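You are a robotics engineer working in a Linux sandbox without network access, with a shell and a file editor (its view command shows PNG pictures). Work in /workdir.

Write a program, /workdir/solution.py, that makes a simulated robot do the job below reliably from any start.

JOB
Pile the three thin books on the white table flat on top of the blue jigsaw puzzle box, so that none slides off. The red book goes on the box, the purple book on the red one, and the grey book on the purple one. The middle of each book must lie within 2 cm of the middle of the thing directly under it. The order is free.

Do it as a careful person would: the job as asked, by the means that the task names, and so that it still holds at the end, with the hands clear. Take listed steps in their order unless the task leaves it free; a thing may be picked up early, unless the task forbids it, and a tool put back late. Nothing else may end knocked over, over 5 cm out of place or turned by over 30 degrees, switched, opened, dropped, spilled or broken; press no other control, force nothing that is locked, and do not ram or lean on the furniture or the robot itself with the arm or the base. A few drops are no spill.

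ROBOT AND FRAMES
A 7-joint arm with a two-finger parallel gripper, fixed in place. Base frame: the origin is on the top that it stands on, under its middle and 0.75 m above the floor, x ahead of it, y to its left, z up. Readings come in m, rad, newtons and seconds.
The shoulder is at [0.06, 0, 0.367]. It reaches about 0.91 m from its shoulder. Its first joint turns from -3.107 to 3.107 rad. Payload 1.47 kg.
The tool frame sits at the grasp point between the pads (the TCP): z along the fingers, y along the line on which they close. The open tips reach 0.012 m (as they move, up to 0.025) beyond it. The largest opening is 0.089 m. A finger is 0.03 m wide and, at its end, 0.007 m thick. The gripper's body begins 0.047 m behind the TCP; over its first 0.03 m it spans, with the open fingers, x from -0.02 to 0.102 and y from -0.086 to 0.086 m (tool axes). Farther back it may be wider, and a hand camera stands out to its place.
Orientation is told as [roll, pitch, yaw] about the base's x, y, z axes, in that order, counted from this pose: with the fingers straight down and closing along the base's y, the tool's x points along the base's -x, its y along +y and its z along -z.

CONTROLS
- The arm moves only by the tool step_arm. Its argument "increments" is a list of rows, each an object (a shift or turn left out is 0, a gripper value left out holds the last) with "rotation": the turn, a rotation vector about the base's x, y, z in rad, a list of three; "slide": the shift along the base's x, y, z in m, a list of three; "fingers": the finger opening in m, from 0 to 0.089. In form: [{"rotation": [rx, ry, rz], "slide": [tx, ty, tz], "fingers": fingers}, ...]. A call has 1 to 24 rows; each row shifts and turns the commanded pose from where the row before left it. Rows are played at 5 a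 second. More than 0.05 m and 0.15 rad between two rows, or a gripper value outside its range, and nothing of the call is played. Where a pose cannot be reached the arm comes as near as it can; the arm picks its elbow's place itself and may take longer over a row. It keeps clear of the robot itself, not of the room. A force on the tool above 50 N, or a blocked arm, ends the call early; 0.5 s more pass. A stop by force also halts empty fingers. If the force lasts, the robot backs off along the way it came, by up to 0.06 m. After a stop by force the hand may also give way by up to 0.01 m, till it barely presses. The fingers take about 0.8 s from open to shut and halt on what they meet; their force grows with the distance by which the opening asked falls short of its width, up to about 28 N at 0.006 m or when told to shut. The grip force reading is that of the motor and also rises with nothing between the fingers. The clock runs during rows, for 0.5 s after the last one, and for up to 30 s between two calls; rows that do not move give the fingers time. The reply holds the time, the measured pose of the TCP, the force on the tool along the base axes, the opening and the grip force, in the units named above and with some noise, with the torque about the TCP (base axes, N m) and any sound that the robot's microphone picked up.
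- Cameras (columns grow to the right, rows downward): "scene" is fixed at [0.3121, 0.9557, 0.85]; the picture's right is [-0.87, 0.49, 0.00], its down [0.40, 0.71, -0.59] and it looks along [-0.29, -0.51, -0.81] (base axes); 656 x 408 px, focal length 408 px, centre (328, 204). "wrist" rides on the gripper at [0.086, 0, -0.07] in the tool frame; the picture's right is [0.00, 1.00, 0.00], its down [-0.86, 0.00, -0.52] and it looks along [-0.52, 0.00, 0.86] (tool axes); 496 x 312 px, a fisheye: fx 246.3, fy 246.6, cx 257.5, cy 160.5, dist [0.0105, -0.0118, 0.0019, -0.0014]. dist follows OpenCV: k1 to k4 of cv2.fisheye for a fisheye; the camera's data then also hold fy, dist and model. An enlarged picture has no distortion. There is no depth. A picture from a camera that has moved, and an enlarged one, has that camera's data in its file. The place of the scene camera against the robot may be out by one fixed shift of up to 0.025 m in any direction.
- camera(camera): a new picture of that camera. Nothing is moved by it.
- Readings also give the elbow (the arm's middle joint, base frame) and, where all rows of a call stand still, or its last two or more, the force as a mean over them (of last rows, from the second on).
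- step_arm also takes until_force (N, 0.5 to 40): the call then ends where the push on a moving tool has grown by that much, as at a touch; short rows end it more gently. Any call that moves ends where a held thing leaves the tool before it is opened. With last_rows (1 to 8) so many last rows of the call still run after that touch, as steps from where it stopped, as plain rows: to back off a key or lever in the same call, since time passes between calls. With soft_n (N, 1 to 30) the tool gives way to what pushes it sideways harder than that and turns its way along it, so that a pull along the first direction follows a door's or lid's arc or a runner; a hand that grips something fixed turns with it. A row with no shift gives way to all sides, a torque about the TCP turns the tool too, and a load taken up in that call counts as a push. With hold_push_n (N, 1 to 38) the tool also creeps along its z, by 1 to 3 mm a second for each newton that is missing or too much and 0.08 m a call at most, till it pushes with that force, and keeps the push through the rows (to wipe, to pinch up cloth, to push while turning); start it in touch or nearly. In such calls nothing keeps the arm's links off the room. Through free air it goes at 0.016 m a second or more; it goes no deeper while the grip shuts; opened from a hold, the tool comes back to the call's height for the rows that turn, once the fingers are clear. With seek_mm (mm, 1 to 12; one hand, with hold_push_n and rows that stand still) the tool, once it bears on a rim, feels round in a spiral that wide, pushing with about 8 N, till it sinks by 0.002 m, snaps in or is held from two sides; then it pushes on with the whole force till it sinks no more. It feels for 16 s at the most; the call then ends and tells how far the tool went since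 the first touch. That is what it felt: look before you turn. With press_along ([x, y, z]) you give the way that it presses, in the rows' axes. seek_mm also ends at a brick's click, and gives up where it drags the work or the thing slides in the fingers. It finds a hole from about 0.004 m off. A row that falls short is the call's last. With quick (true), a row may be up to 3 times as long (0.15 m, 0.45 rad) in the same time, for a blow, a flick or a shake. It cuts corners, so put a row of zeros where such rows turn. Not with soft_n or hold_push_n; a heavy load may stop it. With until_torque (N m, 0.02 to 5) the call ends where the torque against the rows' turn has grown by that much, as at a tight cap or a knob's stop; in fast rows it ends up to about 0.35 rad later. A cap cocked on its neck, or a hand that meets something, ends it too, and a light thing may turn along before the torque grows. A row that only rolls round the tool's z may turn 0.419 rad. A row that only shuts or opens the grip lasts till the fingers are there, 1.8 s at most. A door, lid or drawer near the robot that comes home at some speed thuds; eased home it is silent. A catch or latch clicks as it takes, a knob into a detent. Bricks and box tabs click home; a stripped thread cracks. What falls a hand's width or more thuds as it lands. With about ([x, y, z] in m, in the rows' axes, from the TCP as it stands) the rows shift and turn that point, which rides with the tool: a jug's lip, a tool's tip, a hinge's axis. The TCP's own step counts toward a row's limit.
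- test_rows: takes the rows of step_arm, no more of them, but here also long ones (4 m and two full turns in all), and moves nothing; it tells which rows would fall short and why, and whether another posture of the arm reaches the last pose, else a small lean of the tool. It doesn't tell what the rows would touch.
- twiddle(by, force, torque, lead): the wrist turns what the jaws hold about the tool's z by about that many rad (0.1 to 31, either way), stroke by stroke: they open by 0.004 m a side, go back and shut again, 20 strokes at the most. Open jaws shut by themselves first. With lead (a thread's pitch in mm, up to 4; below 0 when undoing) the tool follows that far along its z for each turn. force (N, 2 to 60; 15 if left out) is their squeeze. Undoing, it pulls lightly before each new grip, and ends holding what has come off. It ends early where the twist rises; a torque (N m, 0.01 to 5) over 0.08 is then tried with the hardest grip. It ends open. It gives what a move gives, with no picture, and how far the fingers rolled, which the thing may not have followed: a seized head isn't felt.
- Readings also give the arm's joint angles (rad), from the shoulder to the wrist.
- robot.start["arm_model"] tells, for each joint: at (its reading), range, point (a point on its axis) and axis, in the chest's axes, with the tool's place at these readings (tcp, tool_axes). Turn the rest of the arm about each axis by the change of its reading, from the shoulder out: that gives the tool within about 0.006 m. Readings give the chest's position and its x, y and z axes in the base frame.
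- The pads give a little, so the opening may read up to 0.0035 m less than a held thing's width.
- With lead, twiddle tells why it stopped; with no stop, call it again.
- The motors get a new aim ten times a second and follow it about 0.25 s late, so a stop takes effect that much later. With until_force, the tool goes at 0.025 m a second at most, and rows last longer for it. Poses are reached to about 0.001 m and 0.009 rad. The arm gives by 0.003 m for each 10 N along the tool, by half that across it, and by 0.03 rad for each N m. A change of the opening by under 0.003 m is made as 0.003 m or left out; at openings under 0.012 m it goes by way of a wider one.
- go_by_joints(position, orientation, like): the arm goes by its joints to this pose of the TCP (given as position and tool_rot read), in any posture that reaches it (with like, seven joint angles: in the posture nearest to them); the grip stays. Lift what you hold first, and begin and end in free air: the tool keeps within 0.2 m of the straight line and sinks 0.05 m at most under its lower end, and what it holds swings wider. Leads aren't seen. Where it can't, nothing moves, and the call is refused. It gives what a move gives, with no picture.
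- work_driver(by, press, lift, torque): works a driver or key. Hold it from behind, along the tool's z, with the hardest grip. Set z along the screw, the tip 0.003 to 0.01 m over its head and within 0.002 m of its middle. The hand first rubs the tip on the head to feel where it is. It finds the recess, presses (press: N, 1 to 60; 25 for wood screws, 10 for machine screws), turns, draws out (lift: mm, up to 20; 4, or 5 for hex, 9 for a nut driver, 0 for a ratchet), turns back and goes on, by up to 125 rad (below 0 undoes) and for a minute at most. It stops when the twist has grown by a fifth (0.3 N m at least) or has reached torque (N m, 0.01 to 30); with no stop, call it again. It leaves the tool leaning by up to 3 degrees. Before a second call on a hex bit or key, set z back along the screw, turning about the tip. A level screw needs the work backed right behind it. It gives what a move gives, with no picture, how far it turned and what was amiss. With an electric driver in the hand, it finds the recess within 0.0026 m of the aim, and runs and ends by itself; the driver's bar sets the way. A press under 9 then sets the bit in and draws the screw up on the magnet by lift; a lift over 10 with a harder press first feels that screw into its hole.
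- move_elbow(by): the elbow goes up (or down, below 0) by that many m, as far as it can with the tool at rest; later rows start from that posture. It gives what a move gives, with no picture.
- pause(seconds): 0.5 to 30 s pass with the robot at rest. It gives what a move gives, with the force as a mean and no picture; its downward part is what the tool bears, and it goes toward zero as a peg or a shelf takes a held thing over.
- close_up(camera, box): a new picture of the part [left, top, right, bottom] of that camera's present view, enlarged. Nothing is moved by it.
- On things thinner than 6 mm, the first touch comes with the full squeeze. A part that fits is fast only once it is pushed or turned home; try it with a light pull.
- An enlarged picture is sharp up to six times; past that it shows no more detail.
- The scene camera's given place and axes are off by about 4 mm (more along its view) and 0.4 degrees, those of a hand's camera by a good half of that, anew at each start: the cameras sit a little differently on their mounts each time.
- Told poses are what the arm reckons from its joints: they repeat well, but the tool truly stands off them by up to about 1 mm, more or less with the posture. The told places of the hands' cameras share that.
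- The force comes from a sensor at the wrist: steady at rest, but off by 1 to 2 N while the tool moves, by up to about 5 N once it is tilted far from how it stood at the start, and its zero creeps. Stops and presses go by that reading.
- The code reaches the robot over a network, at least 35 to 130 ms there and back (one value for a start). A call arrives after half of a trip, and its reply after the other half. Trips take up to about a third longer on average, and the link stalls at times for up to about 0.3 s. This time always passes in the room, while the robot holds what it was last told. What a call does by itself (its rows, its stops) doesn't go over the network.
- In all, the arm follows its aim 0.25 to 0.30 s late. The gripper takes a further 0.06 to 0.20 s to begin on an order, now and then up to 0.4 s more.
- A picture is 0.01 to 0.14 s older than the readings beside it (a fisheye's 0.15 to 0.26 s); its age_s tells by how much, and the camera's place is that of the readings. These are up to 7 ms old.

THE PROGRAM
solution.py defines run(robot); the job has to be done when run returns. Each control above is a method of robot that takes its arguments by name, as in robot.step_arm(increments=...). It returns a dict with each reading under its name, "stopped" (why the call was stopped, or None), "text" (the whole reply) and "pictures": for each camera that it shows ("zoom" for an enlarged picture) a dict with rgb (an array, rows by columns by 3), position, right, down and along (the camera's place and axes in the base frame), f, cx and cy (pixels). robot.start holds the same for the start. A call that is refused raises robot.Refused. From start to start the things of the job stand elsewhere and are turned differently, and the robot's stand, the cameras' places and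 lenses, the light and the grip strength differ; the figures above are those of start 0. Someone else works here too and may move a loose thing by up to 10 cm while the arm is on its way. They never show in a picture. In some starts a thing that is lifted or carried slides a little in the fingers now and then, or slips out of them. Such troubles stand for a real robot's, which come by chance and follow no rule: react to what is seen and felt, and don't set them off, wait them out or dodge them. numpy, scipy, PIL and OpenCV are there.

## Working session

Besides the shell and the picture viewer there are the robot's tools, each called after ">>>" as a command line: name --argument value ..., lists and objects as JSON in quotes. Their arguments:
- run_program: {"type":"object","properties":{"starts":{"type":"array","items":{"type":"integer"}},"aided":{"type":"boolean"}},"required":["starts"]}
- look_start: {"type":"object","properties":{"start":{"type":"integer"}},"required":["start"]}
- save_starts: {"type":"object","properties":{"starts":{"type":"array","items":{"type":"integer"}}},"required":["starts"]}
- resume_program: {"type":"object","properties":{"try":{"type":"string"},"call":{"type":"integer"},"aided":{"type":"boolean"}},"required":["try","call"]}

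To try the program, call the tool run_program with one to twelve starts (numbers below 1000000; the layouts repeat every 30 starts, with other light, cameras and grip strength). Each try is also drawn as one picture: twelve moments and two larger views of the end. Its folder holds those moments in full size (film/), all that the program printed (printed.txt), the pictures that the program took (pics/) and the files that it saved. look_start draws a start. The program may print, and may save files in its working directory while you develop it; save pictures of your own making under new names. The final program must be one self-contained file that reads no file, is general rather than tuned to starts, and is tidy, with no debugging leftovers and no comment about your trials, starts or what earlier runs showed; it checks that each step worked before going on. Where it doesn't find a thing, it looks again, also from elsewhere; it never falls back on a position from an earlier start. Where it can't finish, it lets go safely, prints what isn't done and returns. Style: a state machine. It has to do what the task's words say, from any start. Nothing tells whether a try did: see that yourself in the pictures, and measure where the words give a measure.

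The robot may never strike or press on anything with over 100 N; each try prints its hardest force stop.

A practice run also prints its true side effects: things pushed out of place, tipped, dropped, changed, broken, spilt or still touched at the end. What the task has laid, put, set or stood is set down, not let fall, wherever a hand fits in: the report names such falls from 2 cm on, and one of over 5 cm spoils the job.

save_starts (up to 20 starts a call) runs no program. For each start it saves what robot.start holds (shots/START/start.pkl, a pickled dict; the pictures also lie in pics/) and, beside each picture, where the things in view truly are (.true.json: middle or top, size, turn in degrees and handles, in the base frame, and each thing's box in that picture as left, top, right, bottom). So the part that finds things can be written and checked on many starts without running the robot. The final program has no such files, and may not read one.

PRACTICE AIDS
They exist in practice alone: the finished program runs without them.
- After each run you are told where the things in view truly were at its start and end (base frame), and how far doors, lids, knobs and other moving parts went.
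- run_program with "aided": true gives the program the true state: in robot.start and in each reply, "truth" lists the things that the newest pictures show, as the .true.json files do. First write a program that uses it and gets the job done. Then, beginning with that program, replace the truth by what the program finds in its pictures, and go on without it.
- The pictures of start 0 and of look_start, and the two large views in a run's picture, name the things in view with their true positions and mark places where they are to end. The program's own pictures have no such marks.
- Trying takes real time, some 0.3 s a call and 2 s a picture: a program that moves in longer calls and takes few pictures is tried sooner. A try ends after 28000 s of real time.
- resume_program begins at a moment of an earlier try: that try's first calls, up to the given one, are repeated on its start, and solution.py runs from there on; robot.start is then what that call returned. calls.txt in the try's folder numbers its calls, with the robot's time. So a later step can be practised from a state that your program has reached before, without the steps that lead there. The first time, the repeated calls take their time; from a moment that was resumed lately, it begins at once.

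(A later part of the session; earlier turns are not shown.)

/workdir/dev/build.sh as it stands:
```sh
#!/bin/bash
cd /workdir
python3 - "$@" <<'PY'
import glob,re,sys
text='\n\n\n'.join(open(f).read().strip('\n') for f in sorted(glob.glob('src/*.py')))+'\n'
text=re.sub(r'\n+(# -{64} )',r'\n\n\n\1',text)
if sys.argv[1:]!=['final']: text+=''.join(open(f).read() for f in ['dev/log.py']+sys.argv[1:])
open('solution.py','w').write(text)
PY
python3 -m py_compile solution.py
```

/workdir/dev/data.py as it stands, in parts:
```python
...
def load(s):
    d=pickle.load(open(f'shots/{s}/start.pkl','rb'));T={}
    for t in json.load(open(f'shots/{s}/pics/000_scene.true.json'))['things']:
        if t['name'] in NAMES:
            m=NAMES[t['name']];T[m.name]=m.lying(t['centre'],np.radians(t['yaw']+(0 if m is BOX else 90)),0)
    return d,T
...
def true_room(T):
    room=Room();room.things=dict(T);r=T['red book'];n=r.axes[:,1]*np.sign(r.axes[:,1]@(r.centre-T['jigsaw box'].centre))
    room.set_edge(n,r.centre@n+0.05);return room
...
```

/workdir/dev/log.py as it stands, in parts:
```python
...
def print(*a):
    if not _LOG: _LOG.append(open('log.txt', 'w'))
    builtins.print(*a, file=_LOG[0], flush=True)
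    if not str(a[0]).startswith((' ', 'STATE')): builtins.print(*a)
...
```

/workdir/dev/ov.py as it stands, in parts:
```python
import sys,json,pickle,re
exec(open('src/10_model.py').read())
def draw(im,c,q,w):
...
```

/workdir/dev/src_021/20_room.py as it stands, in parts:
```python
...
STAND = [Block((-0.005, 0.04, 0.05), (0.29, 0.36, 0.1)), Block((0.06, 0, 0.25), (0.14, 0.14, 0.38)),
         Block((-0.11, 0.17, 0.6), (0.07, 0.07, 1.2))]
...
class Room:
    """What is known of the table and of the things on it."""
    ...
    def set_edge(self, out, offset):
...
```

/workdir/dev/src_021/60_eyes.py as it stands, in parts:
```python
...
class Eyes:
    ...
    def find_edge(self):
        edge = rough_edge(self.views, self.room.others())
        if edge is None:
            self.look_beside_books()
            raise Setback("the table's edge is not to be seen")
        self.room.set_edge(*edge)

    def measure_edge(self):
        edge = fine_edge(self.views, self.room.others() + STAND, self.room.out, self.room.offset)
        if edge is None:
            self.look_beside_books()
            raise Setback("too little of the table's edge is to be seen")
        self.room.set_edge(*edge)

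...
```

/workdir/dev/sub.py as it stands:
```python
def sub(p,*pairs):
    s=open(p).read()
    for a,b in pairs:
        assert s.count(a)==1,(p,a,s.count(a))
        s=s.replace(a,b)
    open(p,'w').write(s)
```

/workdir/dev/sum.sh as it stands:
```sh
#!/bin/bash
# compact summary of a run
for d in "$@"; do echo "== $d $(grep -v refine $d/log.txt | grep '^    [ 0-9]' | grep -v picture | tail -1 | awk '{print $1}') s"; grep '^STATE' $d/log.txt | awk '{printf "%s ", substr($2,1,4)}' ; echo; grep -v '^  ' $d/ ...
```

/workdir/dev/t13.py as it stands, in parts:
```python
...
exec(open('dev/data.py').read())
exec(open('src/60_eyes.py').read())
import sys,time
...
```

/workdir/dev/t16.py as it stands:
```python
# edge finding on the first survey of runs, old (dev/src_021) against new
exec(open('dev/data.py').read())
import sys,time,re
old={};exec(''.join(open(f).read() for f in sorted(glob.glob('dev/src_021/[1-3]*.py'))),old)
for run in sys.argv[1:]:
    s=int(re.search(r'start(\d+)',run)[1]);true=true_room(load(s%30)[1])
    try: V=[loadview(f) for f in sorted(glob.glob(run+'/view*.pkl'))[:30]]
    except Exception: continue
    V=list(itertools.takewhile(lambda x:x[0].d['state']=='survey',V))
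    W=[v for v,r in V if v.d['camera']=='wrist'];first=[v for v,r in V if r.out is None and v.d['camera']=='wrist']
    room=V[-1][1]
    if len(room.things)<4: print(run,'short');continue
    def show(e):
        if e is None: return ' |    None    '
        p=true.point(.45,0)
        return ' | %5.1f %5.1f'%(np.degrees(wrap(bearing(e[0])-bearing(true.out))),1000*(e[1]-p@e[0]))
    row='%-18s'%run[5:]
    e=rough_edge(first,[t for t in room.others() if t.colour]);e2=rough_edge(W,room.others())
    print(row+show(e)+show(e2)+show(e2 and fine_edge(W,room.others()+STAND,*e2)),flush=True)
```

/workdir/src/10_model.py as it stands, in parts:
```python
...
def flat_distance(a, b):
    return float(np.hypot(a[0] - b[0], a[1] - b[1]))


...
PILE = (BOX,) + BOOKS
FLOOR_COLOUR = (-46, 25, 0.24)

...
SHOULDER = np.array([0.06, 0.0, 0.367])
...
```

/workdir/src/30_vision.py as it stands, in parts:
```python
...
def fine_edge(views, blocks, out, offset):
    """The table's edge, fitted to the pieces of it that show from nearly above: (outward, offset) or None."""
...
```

View /workdir/dev/a.png

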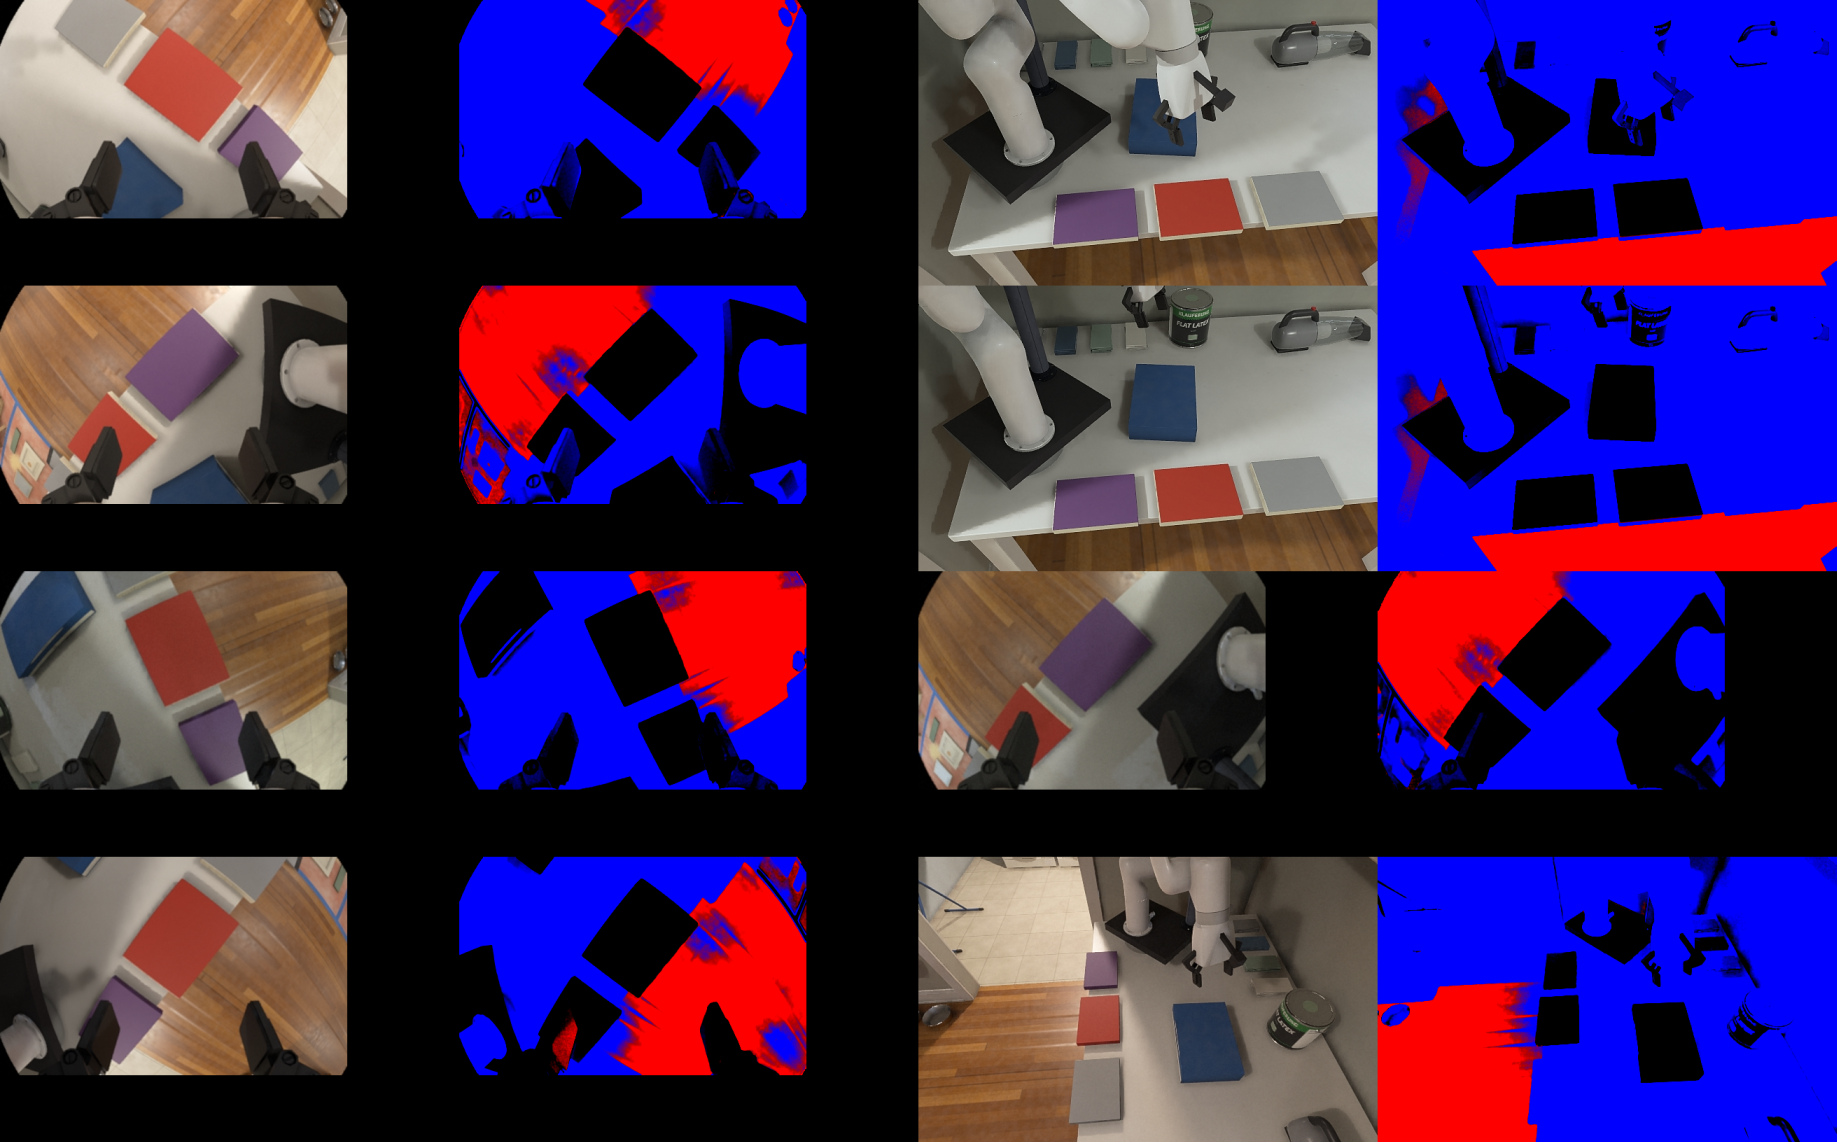

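```bash
cd /workdir && cat > /tmp/e6.py <<'EOF'
import sys; sys.path.insert(0,'dev')
from sub import sub
sub('src/10_model.py',('(-46, 25, 0.24)','(-44, 25, 0.18)'))
sub('src/60_eyes.py',
('''    def measure_edge(self):
        edge = fine_edge(''','''    def measure_edge(self):
        self.find_edge()  # again, now that all the books that jut out over it are known
        edge = fine_edge('''))
EOF
python3 /tmp/e6.py; export OMP_NUM_THREADS=1; (python3 dev/t16.py runs/021* runs/013* runs/009* runs/011* > /tmp/a.txt & python3 dev/t16.py runs/014* runs/017* runs/018* runs/010* > /tmp/b.txt; wait); cat /tmp/a.txt /tmp/b.txt | grep -v short
```

```text
021_start33        |   0.0   1.6 |   0.5   0.8 |  -0.0  -0.5
021_start44        |  -0.5   2.8 |   0.0   3.4 |  -0.0   0.9
021_start48        |  -0.5   2.6 |   0.0   2.0 |  -0.0  -2.0
021_start52        |  -1.0  -1.5 |   1.0   0.9 |   0.1  -1.1
021_start55        |  -1.0  -0.9 |   0.5  -0.3 |  -0.1  -1.0
021_start56        |  -7.5 -14.8 |   0.5  -0.2 |   0.0  -0.1
021_start60        |   0.0   4.1 |   0.5   2.7 |   0.0  -1.1
021_start64        |   0.0   4.5 |   0.5   2.4 |  -0.1   0.2
013_start10        |  -0.5   3.8 |   0.5   2.8 |  -0.1   0.0
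013_start12        |  -1.0   0.9 |   0.5   0.2 |  -0.1  -1.7
013_start13        |  -0.5   4.7 |   0.0   3.1 |  -0.0   0.1
013_start2         |   0.5   2.2 |   0.5   0.5 |   0.1   0.0
013_start3         |   0.5   1.8 |   1.0   0.5 |   0.2  -0.5
013_start8         |   1.5   0.4 |   1.0   1.9 |   0.6   1.4
013_start9         |   0.5  -0.4 |   0.5   0.4 |  -0.1  -1.1
009_start0         |   0.5   2.5 |   0.5   2.7 |   0.0   0.5
011_start2         |   0.0   2.6 |   0.5   0.5 |   0.1   0.0
011_start3         |   0.5   1.8 |   0.5   1.8 |   0.2  -0.2
011_start5         |   1.0  -1.4 |   1.0  -1.0 |   0.4  -2.7
011_start6         |   1.0   0.6 |   0.5   1.2 |   0.1  -0.3
011_start8         |   1.0   0.7 |   1.0  -0.1 |   0.4   0.9
014_start12        |  -1.0   0.9 |   0.5   0.2 |  -0.1  -1.7
014_start14        |   1.0  -0.6 |   1.0   2.4 |   0.2  -0.6
014_start15        |   0.5   0.7 |   0.0   0.2 |   0.1  -0.3
014_start16        |   0.5   3.2 |   0.0   1.3 |  -0.0   0.4
014_start17        |   0.5   6.7 |   0.5   6.2 |  -0.0   1.3
014_start18        |   0.0   1.0 |   0.5  -1.1 |  -0.1  -1.7
014_start19        |   0.0   1.2 |   0.0  -0.8 |  -0.6  -2.0
014_start20        |   1.5   3.9 |   0.5   4.2 |   0.2   0.7
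014_start21        |   1.0   4.0 |   0.5   4.9 |   0.2   4.3
014_start22        |   0.5  -1.5 |   0.5   0.7 |   0.0  -2.9
014_start24        |   0.0   5.0 |   0.0   4.5 |  -0.0   0.4
014_start4         |   1.5  -3.7 |   1.0  -1.9 |   0.3   0.2
017_start25        |  -0.5   1.2 |   1.0   1.8 |   0.1   0.4
017_start26        |  -7.5 -14.7 |   0.5  -0.8 |  -0.0  -0.3
017_start27        |   0.0   2.1 |   0.0   0.1 |  -0.0  -1.4
017_start28        |  -1.0   0.1 |   1.0   1.4 |   0.1   2.0
018_start25        |  -0.5   0.7 |   0.5   1.7 |   0.1   0.5
018_start26        |  -7.5 -15.2 |   0.5  -0.3 |  -0.0  -0.8
018_start28        |  -1.0   0.1 |   0.5   2.3 |   0.1   2.1
018_start29        |  -0.5   2.8 |   0.0   3.1 |  -0.0   0.6
010_start0         |   0.5   2.5 |   0.0   4.5 |   0.0   0.5
010_start11        |  -1.0   5.6 |   0.5  -0.1 |  -0.0  -1.6
010_start7         |   0.0   3.3 |   0.0   1.3 |  -0.1   0.2
```

```bash
cd /workdir && cat > dev/t17.py <<'EOF'
# scene-camera finding on saved starts, old against new: rank of the right guess and its score
exec(open('dev/data.py').read())
import sys,os
old={};exec(''.join(open(f).read() for f in sorted(glob.glob('dev/src_021/[1-3]*.py'))),old)
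S=sorted(map(int,os.listdir('shots')))[int(sys.argv[1])::2]
for s in S:
    d,T=load(s);room=true_room(T);row='%3d'%s
    for G in (old,globals()):
        v=G['View'](d['pictures']['scene'],d,np.zeros(3));known=[]
        for name in('red book','purple book','jigsaw box','grey book'):
            m=next(t for t in G['PILE'] if t.name==name);r=Room();r.things={t.name:t for t in known}
            if name=='grey book': r.set_edge(room.out,room.offset)
            blocks=known+STAND
            F=sorted((G['refine'](g,[v],blocks,.025) for g in G['guesses'](m,v,blocks,SHOULDER,.95,r.in_work_area)),key=lambda f:-f[1])
            k=next((i for i,f in enumerate(F) if flat_distance(f[0].centre,T[name].centre)<.04),None)
            row+='  - ----' if k is None else '  %d %.2f'%(k,F[k][1])
            known.append(T[name])
        row+=' |'
    print(row,flush=True)
EOF
export OMP_NUM_THREADS=1; (timeout 560 python3 dev/t17.py 0 > /tmp/a.txt & timeout 560 python3 dev/t17.py 1 > /tmp/b.txt; wait); cat /tmp/a.txt /tmp/b.txt | wc -l;  cat /tmp/a.txt /tmp/b.txt | grep -E " - | [1-4] 0\.| 0\.[0-5]"
```

```text
89
 64  0 0.94  0 0.93  0 0.71  0 0.57 |  0 0.94  0 0.93  0 0.71  0 0.57 |
 25  0 0.75  0 0.93  0 0.59  0 0.91 |  0 0.75  0 0.93  0 0.59  0 0.91 |
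102  0 0.89  0 0.35  0 0.93  0 0.94 |  0 0.89  0 0.66  0 0.93  0 0.94 |
```

```bash
cd /workdir
dev/build.sh && grep -c "def balanced" solution.py
```

```text
1
```

>>> run_program --starts '[64,211,212,215,216,217,218,219,220,221]'

```text
start 64: the program ran to its end; ended at 883 s after 676 calls; force stops 0; side effects: none; picture: runs/026_start64/film.png
truly, at the start (base frame, m): book mountain roads middle [0.55, 0.16, 0.012], turned -90.0 degrees; box of jigsaw puzzle middle [0.553, -0.26, 0.03], turned -124.0 degrees; book garden stories middle [0.8, 0.16, 0.012], turned -90.0 degrees; book desert cooking middle [0.295, 0.16, 0.011], turned -90.0 degrees; lid middle [0.45, -0.52, 0.159], turned 180.0 degrees; paint can middle [0.45, -0.52, 0.079], turned 180.0 degrees; white sample tile middle [0.65, -0.53, 0.02], turned 87.0 degrees; white sample tile middle [0.65, -0.53, 0.012], turned 88.0 degrees; white sample tile middle [0.65, -0.53, 0.004], turned 93.0 degrees
truly, at the end (base frame, m): book mountain roads middle [0.553, -0.264, 0.071], turned 134.0 degrees; box of jigsaw puzzle middle [0.553, -0.26, 0.03], turned -124.0 degrees; book garden stories middle [0.52, 0.101, 0.012], turned -176.0 degrees; book desert cooking middle [0.295, 0.16, 0.011], turned -90.0 degrees
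survey: the jigsaw box is not to be seen
grasp: something has been moved
Not done: the purple book does not lie on the red book; the grey book does not lie on the purple book.

start 211: the program ran to its end; ended at 410 s after 277 calls; force stops 0; side effects: none; picture: runs/026_start211/film.png
truly, at the start (base frame, m): book mountain roads middle [0.26, 0.5, 0.012], turned 180.0 degrees; box of jigsaw puzzle middle [0.011, 0.375, 0.03], turned 2.0 degrees; book garden stories middle [0.26, 0.25, 0.012], turned 180.0 degrees; book desert cooking middle [0.26, 0.755, 0.011], turned 180.0 degrees; paint can middle [-0.42, 0.6, 0.079], turned 90.0 degrees
truly, at the end (base frame, m): book mountain roads middle [0.013, 0.379, 0.071], turned -91.0 degrees; box of jigsaw puzzle middle [0.011, 0.375, 0.03], turned 2.0 degrees; book garden stories middle [0.013, 0.38, 0.094], turned -93.0 degrees; book desert cooking middle [0.014, 0.38, 0.117], turned -93.0 degrees
Done: the three books are piled on the box.

start 212: the program ran to its end; ended at 338 s after 225 calls; force stops 0; side effects: none; picture: runs/026_start212/film.png
truly, at the start (base frame, m): book mountain roads middle [0.467, 0.241, 0.012], turned 135.0 degrees; box of jigsaw puzzle middle [0.228, 0.407, 0.03], turned -3.0 degrees; book garden stories middle [0.29, 0.064, 0.012], turned 135.0 degrees; book desert cooking middle [0.647, 0.421, 0.011], turned 135.0 degrees; lid middle [0.056, 0.792, 0.159], turned 45.0 degrees; paint can middle [0.056, 0.792, 0.079], turned 45.0 degrees; white sample tile middle [-0.092, 0.658, 0.02], turned -48.0 degrees; white sample tile middle [-0.092, 0.658, 0.012], turned -47.0 degrees; white sample tile middle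 [-0.092, 0.658, 0.004], turned -42.0 degrees
truly, at the end (base frame, m): book mountain roads middle [0.229, 0.407, 0.071], turned -26.0 degrees; box of jigsaw puzzle middle [0.228, 0.407, 0.03], turned -3.0 degrees; book garden stories middle [0.224, 0.403, 0.094], turned -51.0 degrees; book desert cooking middle [0.222, 0.408, 0.117], turned -51.0 degrees
Done: the three books are piled on the box.

start 215: the program ran to its end; ended at 411 s after 267 calls; force stops 0; side effects: none; picture: runs/026_start215/film.png
truly, at the start (base frame, m): book mountain roads middle [0.26, 0.45, 0.012], turned 180.0 degrees; box of jigsaw puzzle middle [0.032, 0.669, 0.03], turned -78.0 degrees; book garden stories middle [0.26, 0.2, 0.012], turned 180.0 degrees; book desert cooking middle [0.26, 0.705, 0.011], turned 180.0 degrees
truly, at the end (base frame, m): book mountain roads middle [0.034, 0.672, 0.071], turned 1.0 degrees; box of jigsaw puzzle middle [0.032, 0.669, 0.03], turned -78.0 degrees; book garden stories middle [0.028, 0.672, 0.094], turned -48.0 degrees; book desert cooking middle [0.026, 0.674, 0.117], turned -48.0 degrees
truly, parts that move: hand vacuum power button slides from 0 (shut) to 2 (open) mm: -0 at the start, -0 to -0 on the way, -0 at the end
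grasp: something has been moved
Done: the three books are piled on the box.

start 216: the program ran to its end; ended at 327 s after 242 calls; force stops 0; side effects: none; picture: runs/026_start216/film.png
truly, at the start (base frame, m): book mountain roads middle [0.502, 0.205, 0.012], turned 135.0 degrees; box of jigsaw puzzle middle [0.387, 0.546, 0.03], turned -114.0 degrees; book garden stories middle [0.325, 0.028, 0.012], turned 135.0 degrees; book desert cooking middle [0.682, 0.385, 0.011], turned 135.0 degrees
truly, at the end (base frame, m): book mountain roads middle [0.387, 0.546, 0.071], turned 171.0 degrees; box of jigsaw puzzle middle [0.387, 0.546, 0.03], turned -114.0 degrees; book garden stories middle [0.39, 0.546, 0.094], turned -143.0 degrees; book desert cooking middle [0.387, 0.547, 0.117], turned -141.0 degrees; lid middle [0.092, 0.757, 0.159], turned 45.0 degrees
slide: something has been moved
Done: the three books are piled on the box.

start 217: the program ran to its end; ended at 318 s after 220 calls; force stops 0; side effects: none; picture: runs/026_start217/film.png
truly, at the start (base frame, m): book mountain roads middle [0.467, 0.241, 0.012], turned 135.0 degrees; box of jigsaw puzzle middle [0.232, 0.318, 0.03], turned -117.0 degrees; book garden stories middle [0.29, 0.064, 0.012], turned 135.0 degrees; book desert cooking middle [0.647, 0.421, 0.011], turned 135.0 degrees
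truly, at the end (base frame, m): book mountain roads middle [0.233, 0.319, 0.071], turned -77.0 degrees; box of jigsaw puzzle middle [0.232, 0.318, 0.03], turned -117.0 degrees; book garden stories middle [0.232, 0.321, 0.094], turned -90.0 degrees; book desert cooking middle [0.234, 0.321, 0.117], turned -90.0 degrees
Done: the three books are piled on the box.

start 218: the program ran to its end; ended at 348 s after 234 calls; force stops 0; side effects: none; picture: runs/026_start218/film.png
truly, at the start (base frame, m): book mountain roads middle [0.502, 0.205, 0.012], turned 135.0 degrees; box of jigsaw puzzle middle [0.302, 0.51, 0.03], turned -56.0 degrees; book garden stories middle [0.325, 0.028, 0.012], turned 135.0 degrees; book desert cooking middle [0.682, 0.386, 0.011], turned 135.0 degrees
truly, at the end (base frame, m): book mountain roads middle [0.306, 0.512, 0.071], turned -81.0 degrees; box of jigsaw puzzle middle [0.302, 0.51, 0.03], turned -56.0 degrees; book garden stories middle [0.303, 0.513, 0.094], turned -97.0 degrees; book desert cooking middle [0.302, 0.517, 0.117], turned -97.0 degrees; lid middle [0.092, 0.757, 0.159], turned 45.0 degrees; paint can middle [0.092, 0.757, 0.079], turned 45.0 degrees
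Done: the three books are piled on the box.

start 219: the program ran to its end; ended at 342 s after 241 calls; force stops 0; side effects: none; picture: runs/026_start219/film.png
truly, at the start (base frame, m): book mountain roads middle [0.502, 0.205, 0.012], turned 135.0 degrees; box of jigsaw puzzle middle [0.25, 0.566, 0.03], turned 54.0 degrees; book garden stories middle [0.325, 0.028, 0.012], turned 135.0 degrees; book desert cooking middle [0.682, 0.386, 0.011], turned 135.0 degrees
truly, at the end (base frame, m): book mountain roads middle [0.253, 0.57, 0.071], turned 83.0 degrees; box of jigsaw puzzle middle [0.25, 0.566, 0.03], turned 54.0 degrees; book garden stories middle [0.255, 0.569, 0.094], turned -92.0 degrees; book desert cooking middle [0.251, 0.568, 0.117], turned -93.0 degrees; lid middle [0.092, 0.757, 0.159], turned 45.0 degrees; paint can middle [0.092, 0.757, 0.079], turned 45.0 degrees; white sample tile middle [-0.057, 0.622, 0.02], turned -48.0 degrees; white sample tile middle [-0.057, 0.622, 0.012], turned -47.0 degrees; white sample tile middle [-0.057, 0.622, 0.004], turned -42.0 degrees
Done: the three books are piled on the box.

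start 220: the program ran to its end; ended at 316 s after 232 calls; force stops 0; side effects: none; picture: runs/026_start220/film.png
truly, at the start (base frame, m): book mountain roads middle [0.467, 0.17, 0.012], turned 135.0 degrees; box of jigsaw puzzle middle [0.298, 0.514, 0.03], turned -137.0 degrees; book garden stories middle [0.29, -0.007, 0.012], turned 135.0 degrees; book desert cooking middle [0.647, 0.35, 0.011], turned 135.0 degrees
truly, at the end (base frame, m): book mountain roads middle [0.303, 0.513, 0.071], turned -55.0 degrees; box of jigsaw puzzle middle [0.297, 0.514, 0.03], turned -137.0 degrees; book garden stories middle [0.3, 0.518, 0.094], turned -110.0 degrees; book desert cooking middle [0.3, 0.519, 0.117], turned -110.0 degrees; lid middle [0.056, 0.721, 0.159], turned 45.0 degrees; paint can middle [0.056, 0.721, 0.079], turned 45.0 degrees
truly, parts that move: hand vacuum power button slides from 0 (shut) to 2 (open) mm: -0 at the start, -0 to -0 on the way, -0 at the end
Done: the three books are piled on the box.

start 221: the program ran to its end; ended at 372 s after 263 calls; force stops 0; side effects: none; picture: runs/026_start221/film.png
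truly, at the start (base frame, m): book mountain roads middle [0.55, 0.06, 0.012], turned -90.0 degrees; box of jigsaw puzzle middle [0.461, -0.35, 0.03], turned -40.0 degrees; book garden stories middle [0.8, 0.06, 0.012], turned -90.0 degrees; book desert cooking middle [0.295, 0.06, 0.011], turned -90.0 degrees
truly, at the end (base frame, m): book mountain roads middle [0.458, -0.353, 0.071], turned 173.0 degrees; box of jigsaw puzzle middle [0.461, -0.35, 0.03], turned -40.0 degrees; book garden stories middle [0.461, -0.352, 0.094], turned -45.0 degrees; book desert cooking middle [0.461, -0.356, 0.117], turned -45.0 degrees; lid middle [0.45, -0.62, 0.159], turned 180.0 degrees; paint can middle [0.45, -0.62, 0.079], turned 180.0 degrees
truly, parts that move: hand vacuum power button slides from 0 (shut) to 2 (open) mm: -0 at the start, -0 to -0 on the way, -0 at the end
slide: something has been moved
Done: the three books are piled on the box.
```

```bash
cd /workdir; dev/sum.sh runs/026_start64; grep -E "END (slide|plan|lay|centre|locate)" runs/026_start64/log.txt | cut -c1-190 | sed -n 1,50p
```

```text
== runs/026_start64 882.9 s
surv reco surv loca plan slid plan gras lift carr lay cent loca plan slid plan gras reco revi loca plan revi loca plan revi loca plan revi loca plan revi loca plan revi loca plan revi loca plan revi loca plan revi loca plan revi loca plan revi loca plan revi loca plan revi loca plan revi loca plan revi loca plan revi loca plan revi loca plan revi loca plan revi loca plan revi loca plan revi loca plan revi loca plan revi loca plan revi loca plan revi loca plan revi loca plan revi loca plan revi loca plan revi loca plan revi loca plan revi loca plan revi loca plan revi loca plan revi loca plan revi loca plan revi loca plan revi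 loca plan revi loca plan revi loca plan revi loca plan revi loca plan revi loca plan revi loca plan revi loca plan revi loca let_ 
survey: the jigsaw box is not to be seen
grasp: something has been moved
Not done: the purple book does not lie on the red book; the grey book does not lie on the purple book.
  END locate cpu 0.4 red[0.549 0.161 0.012] 0 pur[0.799 0.16  0.012] -0 jig[ 0.553 -0.26   0.03 ] 56 gre[0.295 0.161 0.011] -0
  END plan cpu 15.9 red[0.549 0.161 0.012] 0 pur[0.799 0.16  0.012] -0 jig[ 0.553 -0.26   0.03 ] 56 gre[0.295 0.161 0.011] -0
  END slide cpu 0.8 red[0.552 0.185 0.012] -7 pur[0.799 0.16  0.012] -0 jig[ 0.553 -0.26   0.03 ] 56 gre[0.295 0.161 0.011] -0
  END plan cpu 9.0 red[0.552 0.185 0.012] -7 pur[0.799 0.16  0.012] -0 jig[ 0.553 -0.26   0.03 ] 56 gre[0.295 0.161 0.011] -0
  END lay cpu 0.7 red[ 0.611 -0.175  0.072] -35 pur[0.799 0.16  0.012] -0 jig[ 0.553 -0.26   0.03 ] 56 gre[0.295 0.161 0.011] -0
  END centre cpu 1.2 red[ 0.553 -0.262  0.072] -36 pur[0.799 0.16  0.012] -0 jig[ 0.553 -0.26   0.03 ] 56 gre[0.295 0.161 0.011] -0
  END locate cpu 0.2 red[ 0.553 -0.262  0.072] -36 pur[0.799 0.161 0.012] -0 jig[ 0.553 -0.26   0.03 ] 56 gre[0.295 0.161 0.011] -0
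  END plan cpu 21.0 red[ 0.553 -0.262  0.072] -36 pur[0.799 0.161 0.012] -0 jig[ 0.553 -0.26   0.03 ] 56 gre[0.295 0.161 0.011] -0
  END slide cpu 1.2 red[ 0.553 -0.262  0.072] -36 pur[0.517 0.184 0.012] 0 jig[ 0.553 -0.26   0.03 ] 56 gre[0.295 0.161 0.011] -0
  END plan cpu 9.0 red[ 0.553 -0.262  0.072] -36 pur[0.517 0.184 0.012] 0 jig[ 0.553 -0.26   0.03 ] 56 gre[0.295 0.161 0.011] -0
  END locate cpu 0.4 red[ 0.552 -0.263  0.072] -35 pur[0.52  0.101 0.012] 2 jig[ 0.553 -0.26   0.03 ] 56 gre[0.297 0.161 0.011] -1
  END plan cpu 0.8 red[ 0.552 -0.263  0.072] -35 pur[0.52  0.101 0.012] 2 jig[ 0.553 -0.26   0.03 ] 56 gre[0.314 0.144 0.011] -90
  END locate cpu 0.3 red[ 0.552 -0.263  0.072] -34 pur[0.519 0.101 0.012] 1 jig[ 0.554 -0.26   0.03 ] 56 gre[0.297 0.161 0.011] 180
  END plan cpu 0.6 red[ 0.552 -0.263  0.072] -34 pur[0.519 0.101 0.012] 1 jig[ 0.554 -0.26   0.03 ] 56 gre[0.316 0.146 0.011] 90
  END locate cpu 0.3 red[ 0.552 -0.263  0.072] -35 pur[0.519 0.101 0.012] 1 jig[ 0.553 -0.26   0.03 ] 56 gre[0.297 0.161 0.011] -0
  END plan cpu 0.6 red[ 0.552 -0.263  0.072] -35 pur[0.519 0.101 0.012] 1 jig[ 0.553 -0.26   0.03 ] 56 gre[0.317 0.147 0.011] -90
  END locate cpu 0.2 red[ 0.552 -0.264  0.072] -35 pur[0.52  0.101 0.012] 1 jig[ 0.554 -0.261  0.03 ] 56 gre[0.297 0.161 0.011] 180
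  END plan cpu 0.5 red[ 0.552 -0.264  0.072] -35 pur[0.52  0.101 0.012] 1 jig[ 0.554 -0.261  0.03 ] 56 gre[0.315 0.145 0.011] 90
  END locate cpu 0.3 red[ 0.552 -0.263  0.072] -35 pur[0.52  0.101 0.012] 1 jig[ 0.554 -0.26   0.03 ] 56 gre[0.297 0.161 0.011] -0
  END plan cpu 0.5 red[ 0.552 -0.263  0.072] -35 pur[0.52  0.101 0.012] 1 jig[ 0.554 -0.26   0.03 ] 56 gre[0.317 0.146 0.011] -90
  END locate cpu 0.2 red[ 0.552 -0.263  0.072] -35 pur[0.52  0.101 0.012] 1 jig[ 0.554 -0.26   0.03 ] 56 gre[0.297 0.161 0.011] 180
  END plan cpu 0.7 red[ 0.552 -0.263  0.072] -35 pur[0.52  0.101 0.012] 1 jig[ 0.554 -0.26   0.03 ] 56 gre[0.315 0.144 0.011] 90
  END locate cpu 0.3 red[ 0.552 -0.264  0.072] -35 pur[0.52  0.101 0.012] 1 jig[ 0.553 -0.26   0.03 ] 56 gre[0.297 0.161 0.011] -0
  END plan cpu 0.5 red[ 0.552 -0.264  0.072] -35 pur[0.52  0.101 0.012] 1 jig[ 0.553 -0.26   0.03 ] 56 gre[0.315 0.144 0.011] -90
  END locate cpu 0.3 red[ 0.554 -0.264  0.072] -35 pur[0.52  0.101 0.012] 1 jig[ 0.554 -0.26   0.03 ] 56 gre[0.297 0.161 0.011] 180
  END plan cpu 0.6 red[ 0.554 -0.264  0.072] -35 pur[0.52  0.101 0.012] 1 jig[ 0.554 -0.26   0.03 ] 56 gre[0.317 0.146 0.011] 90
  END locate cpu 0.3 red[ 0.554 -0.264  0.072] -35 pur[0.52  0.101 0.012] 1 jig[ 0.554 -0.26   0.03 ] 56 gre[0.297 0.161 0.011] -0
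  END plan cpu 0.5 red[ 0.554 -0.264  0.072] -35 pur[0.52  0.101 0.012] 1 jig[ 0.554 -0.26   0.03 ] 56 gre[0.316 0.145 0.011] -90
  END locate cpu 0.2 red[ 0.552 -0.263  0.072] -35 pur[0.52  0.101 0.012] 1 jig[ 0.554 -0.26   0.03 ] 56 gre[0.297 0.161 0.011] 180
  END plan cpu 0.4 red[ 0.552 -0.263  0.072] -35 pur[0.52  0.101 0.012] 1 jig[ 0.554 -0.26   0.03 ] 56 gre[0.315 0.145 0.011] 90
  END locate cpu 0.3 red[ 0.552 -0.263  0.072] -35 pur[0.52  0.101 0.012] 1 jig[ 0.554 -0.26   0.03 ] 56 gre[0.297 0.161 0.011] -0
  END plan cpu 0.7 red[ 0.552 -0.263  0.072] -35 pur[0.52  0.101 0.012] 1 jig[ 0.554 -0.26   0.03 ] 56 gre[0.317 0.146 0.011] -90
  END locate cpu 0.4 red[ 0.552 -0.263  0.072] -35 pur[0.52  0.101 0.012] 1 jig[ 0.554 -0.26   0.03 ] 56 gre[0.297 0.161 0.011] 180
  END plan cpu 0.5 red[ 0.552 -0.263  0.072] -35 pur[0.52  0.101 0.012] 1 jig[ 0.554 -0.26   0.03 ] 56 gre[0.317 0.146 0.011] 89
  END locate cpu 0.2 red[ 0.552 -0.263  0.072] -35 pur[0.52  0.101 0.012] 1 jig[ 0.554 -0.26   0.03 ] 56 gre[0.297 0.161 0.011] -0
  END plan cpu 0.6 red[ 0.552 -0.263  0.072] -35 pur[0.52  0.101 0.012] 1 jig[ 0.554 -0.26   0.03 ] 56 gre[0.315 0.144 0.011] -90
  END locate cpu 0.2 red[ 0.552 -0.263  0.072] -34 pur[0.519 0.101 0.012] 1 jig[ 0.553 -0.26   0.03 ] 56 gre[0.297 0.161 0.011] 180
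  END plan cpu 0.7 red[ 0.552 -0.263  0.072] -34 pur[0.519 0.101 0.012] 1 jig[ 0.553 -0.26   0.03 ] 56 gre[0.316 0.146 0.011] 89
  END locate cpu 0.4 red[ 0.552 -0.264  0.072] -34 pur[0.519 0.101 0.012] 2 jig[ 0.553 -0.26   0.03 ] 56 gre[0.297 0.161 0.011] -0
  END plan cpu 0.5 red[ 0.552 -0.264  0.072] -34 pur[0.519 0.101 0.012] 2 jig[ 0.553 -0.26   0.03 ] 56 gre[0.316 0.146 0.011] -91
  END locate cpu 0.3 red[ 0.552 -0.263  0.072] -35 pur[0.52  0.101 0.012] 1 jig[ 0.554 -0.26   0.03 ] 56 gre[0.297 0.161 0.011] 180
  END plan cpu 0.6 red[ 0.552 -0.263  0.072] -35 pur[0.52  0.101 0.012] 1 jig[ 0.554 -0.26   0.03 ] 56 gre[0.315 0.144 0.011] 90
  END locate cpu 0.3 red[ 0.552 -0.263  0.072] -35 pur[0.52  0.101 0.012] 1 jig[ 0.553 -0.26   0.03 ] 56 gre[0.297 0.161 0.011] 0
  END plan cpu 0.6 red[ 0.552 -0.263  0.072] -35 pur[0.52  0.101 0.012] 1 jig[ 0.553 -0.26   0.03 ] 56 gre[0.317 0.146 0.011] -90
  END locate cpu 0.3 red[ 0.552 -0.263  0.072] -35 pur[0.519 0.101 0.012] 2 jig[ 0.553 -0.26   0.03 ] 56 gre[0.297 0.161 0.011] 180
  END plan cpu 0.6 red[ 0.552 -0.263  0.072] -35 pur[0.519 0.101 0.012] 2 jig[ 0.553 -0.26   0.03 ] 56 gre[0.316 0.146 0.011] 89
  END locate cpu 0.3 red[ 0.552 -0.263  0.072] -35 pur[0.519 0.101 0.012] 1 jig[ 0.553 -0.26   0.03 ] 56 gre[0.297 0.161 0.011] 0
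  END plan cpu 0.7 red[ 0.552 -0.263  0.072] -35 pur[0.519 0.101 0.012] 1 jig[ 0.553 -0.26   0.03 ] 56 gre[0.316 0.145 0.011] -91
  END locate cpu 0.3 red[ 0.552 -0.263  0.072] -35 pur[0.519 0.101 0.012] 1 jig[ 0.553 -0.26   0.03 ] 56 gre[0.297 0.161 0.011] 180
  END plan cpu 0.6 red[ 0.552 -0.263  0.072] -35 pur[0.519 0.101 0.012] 1 jig[ 0.553 -0.26   0.03 ] 56 gre[0.315 0.144 0.011] 90
```

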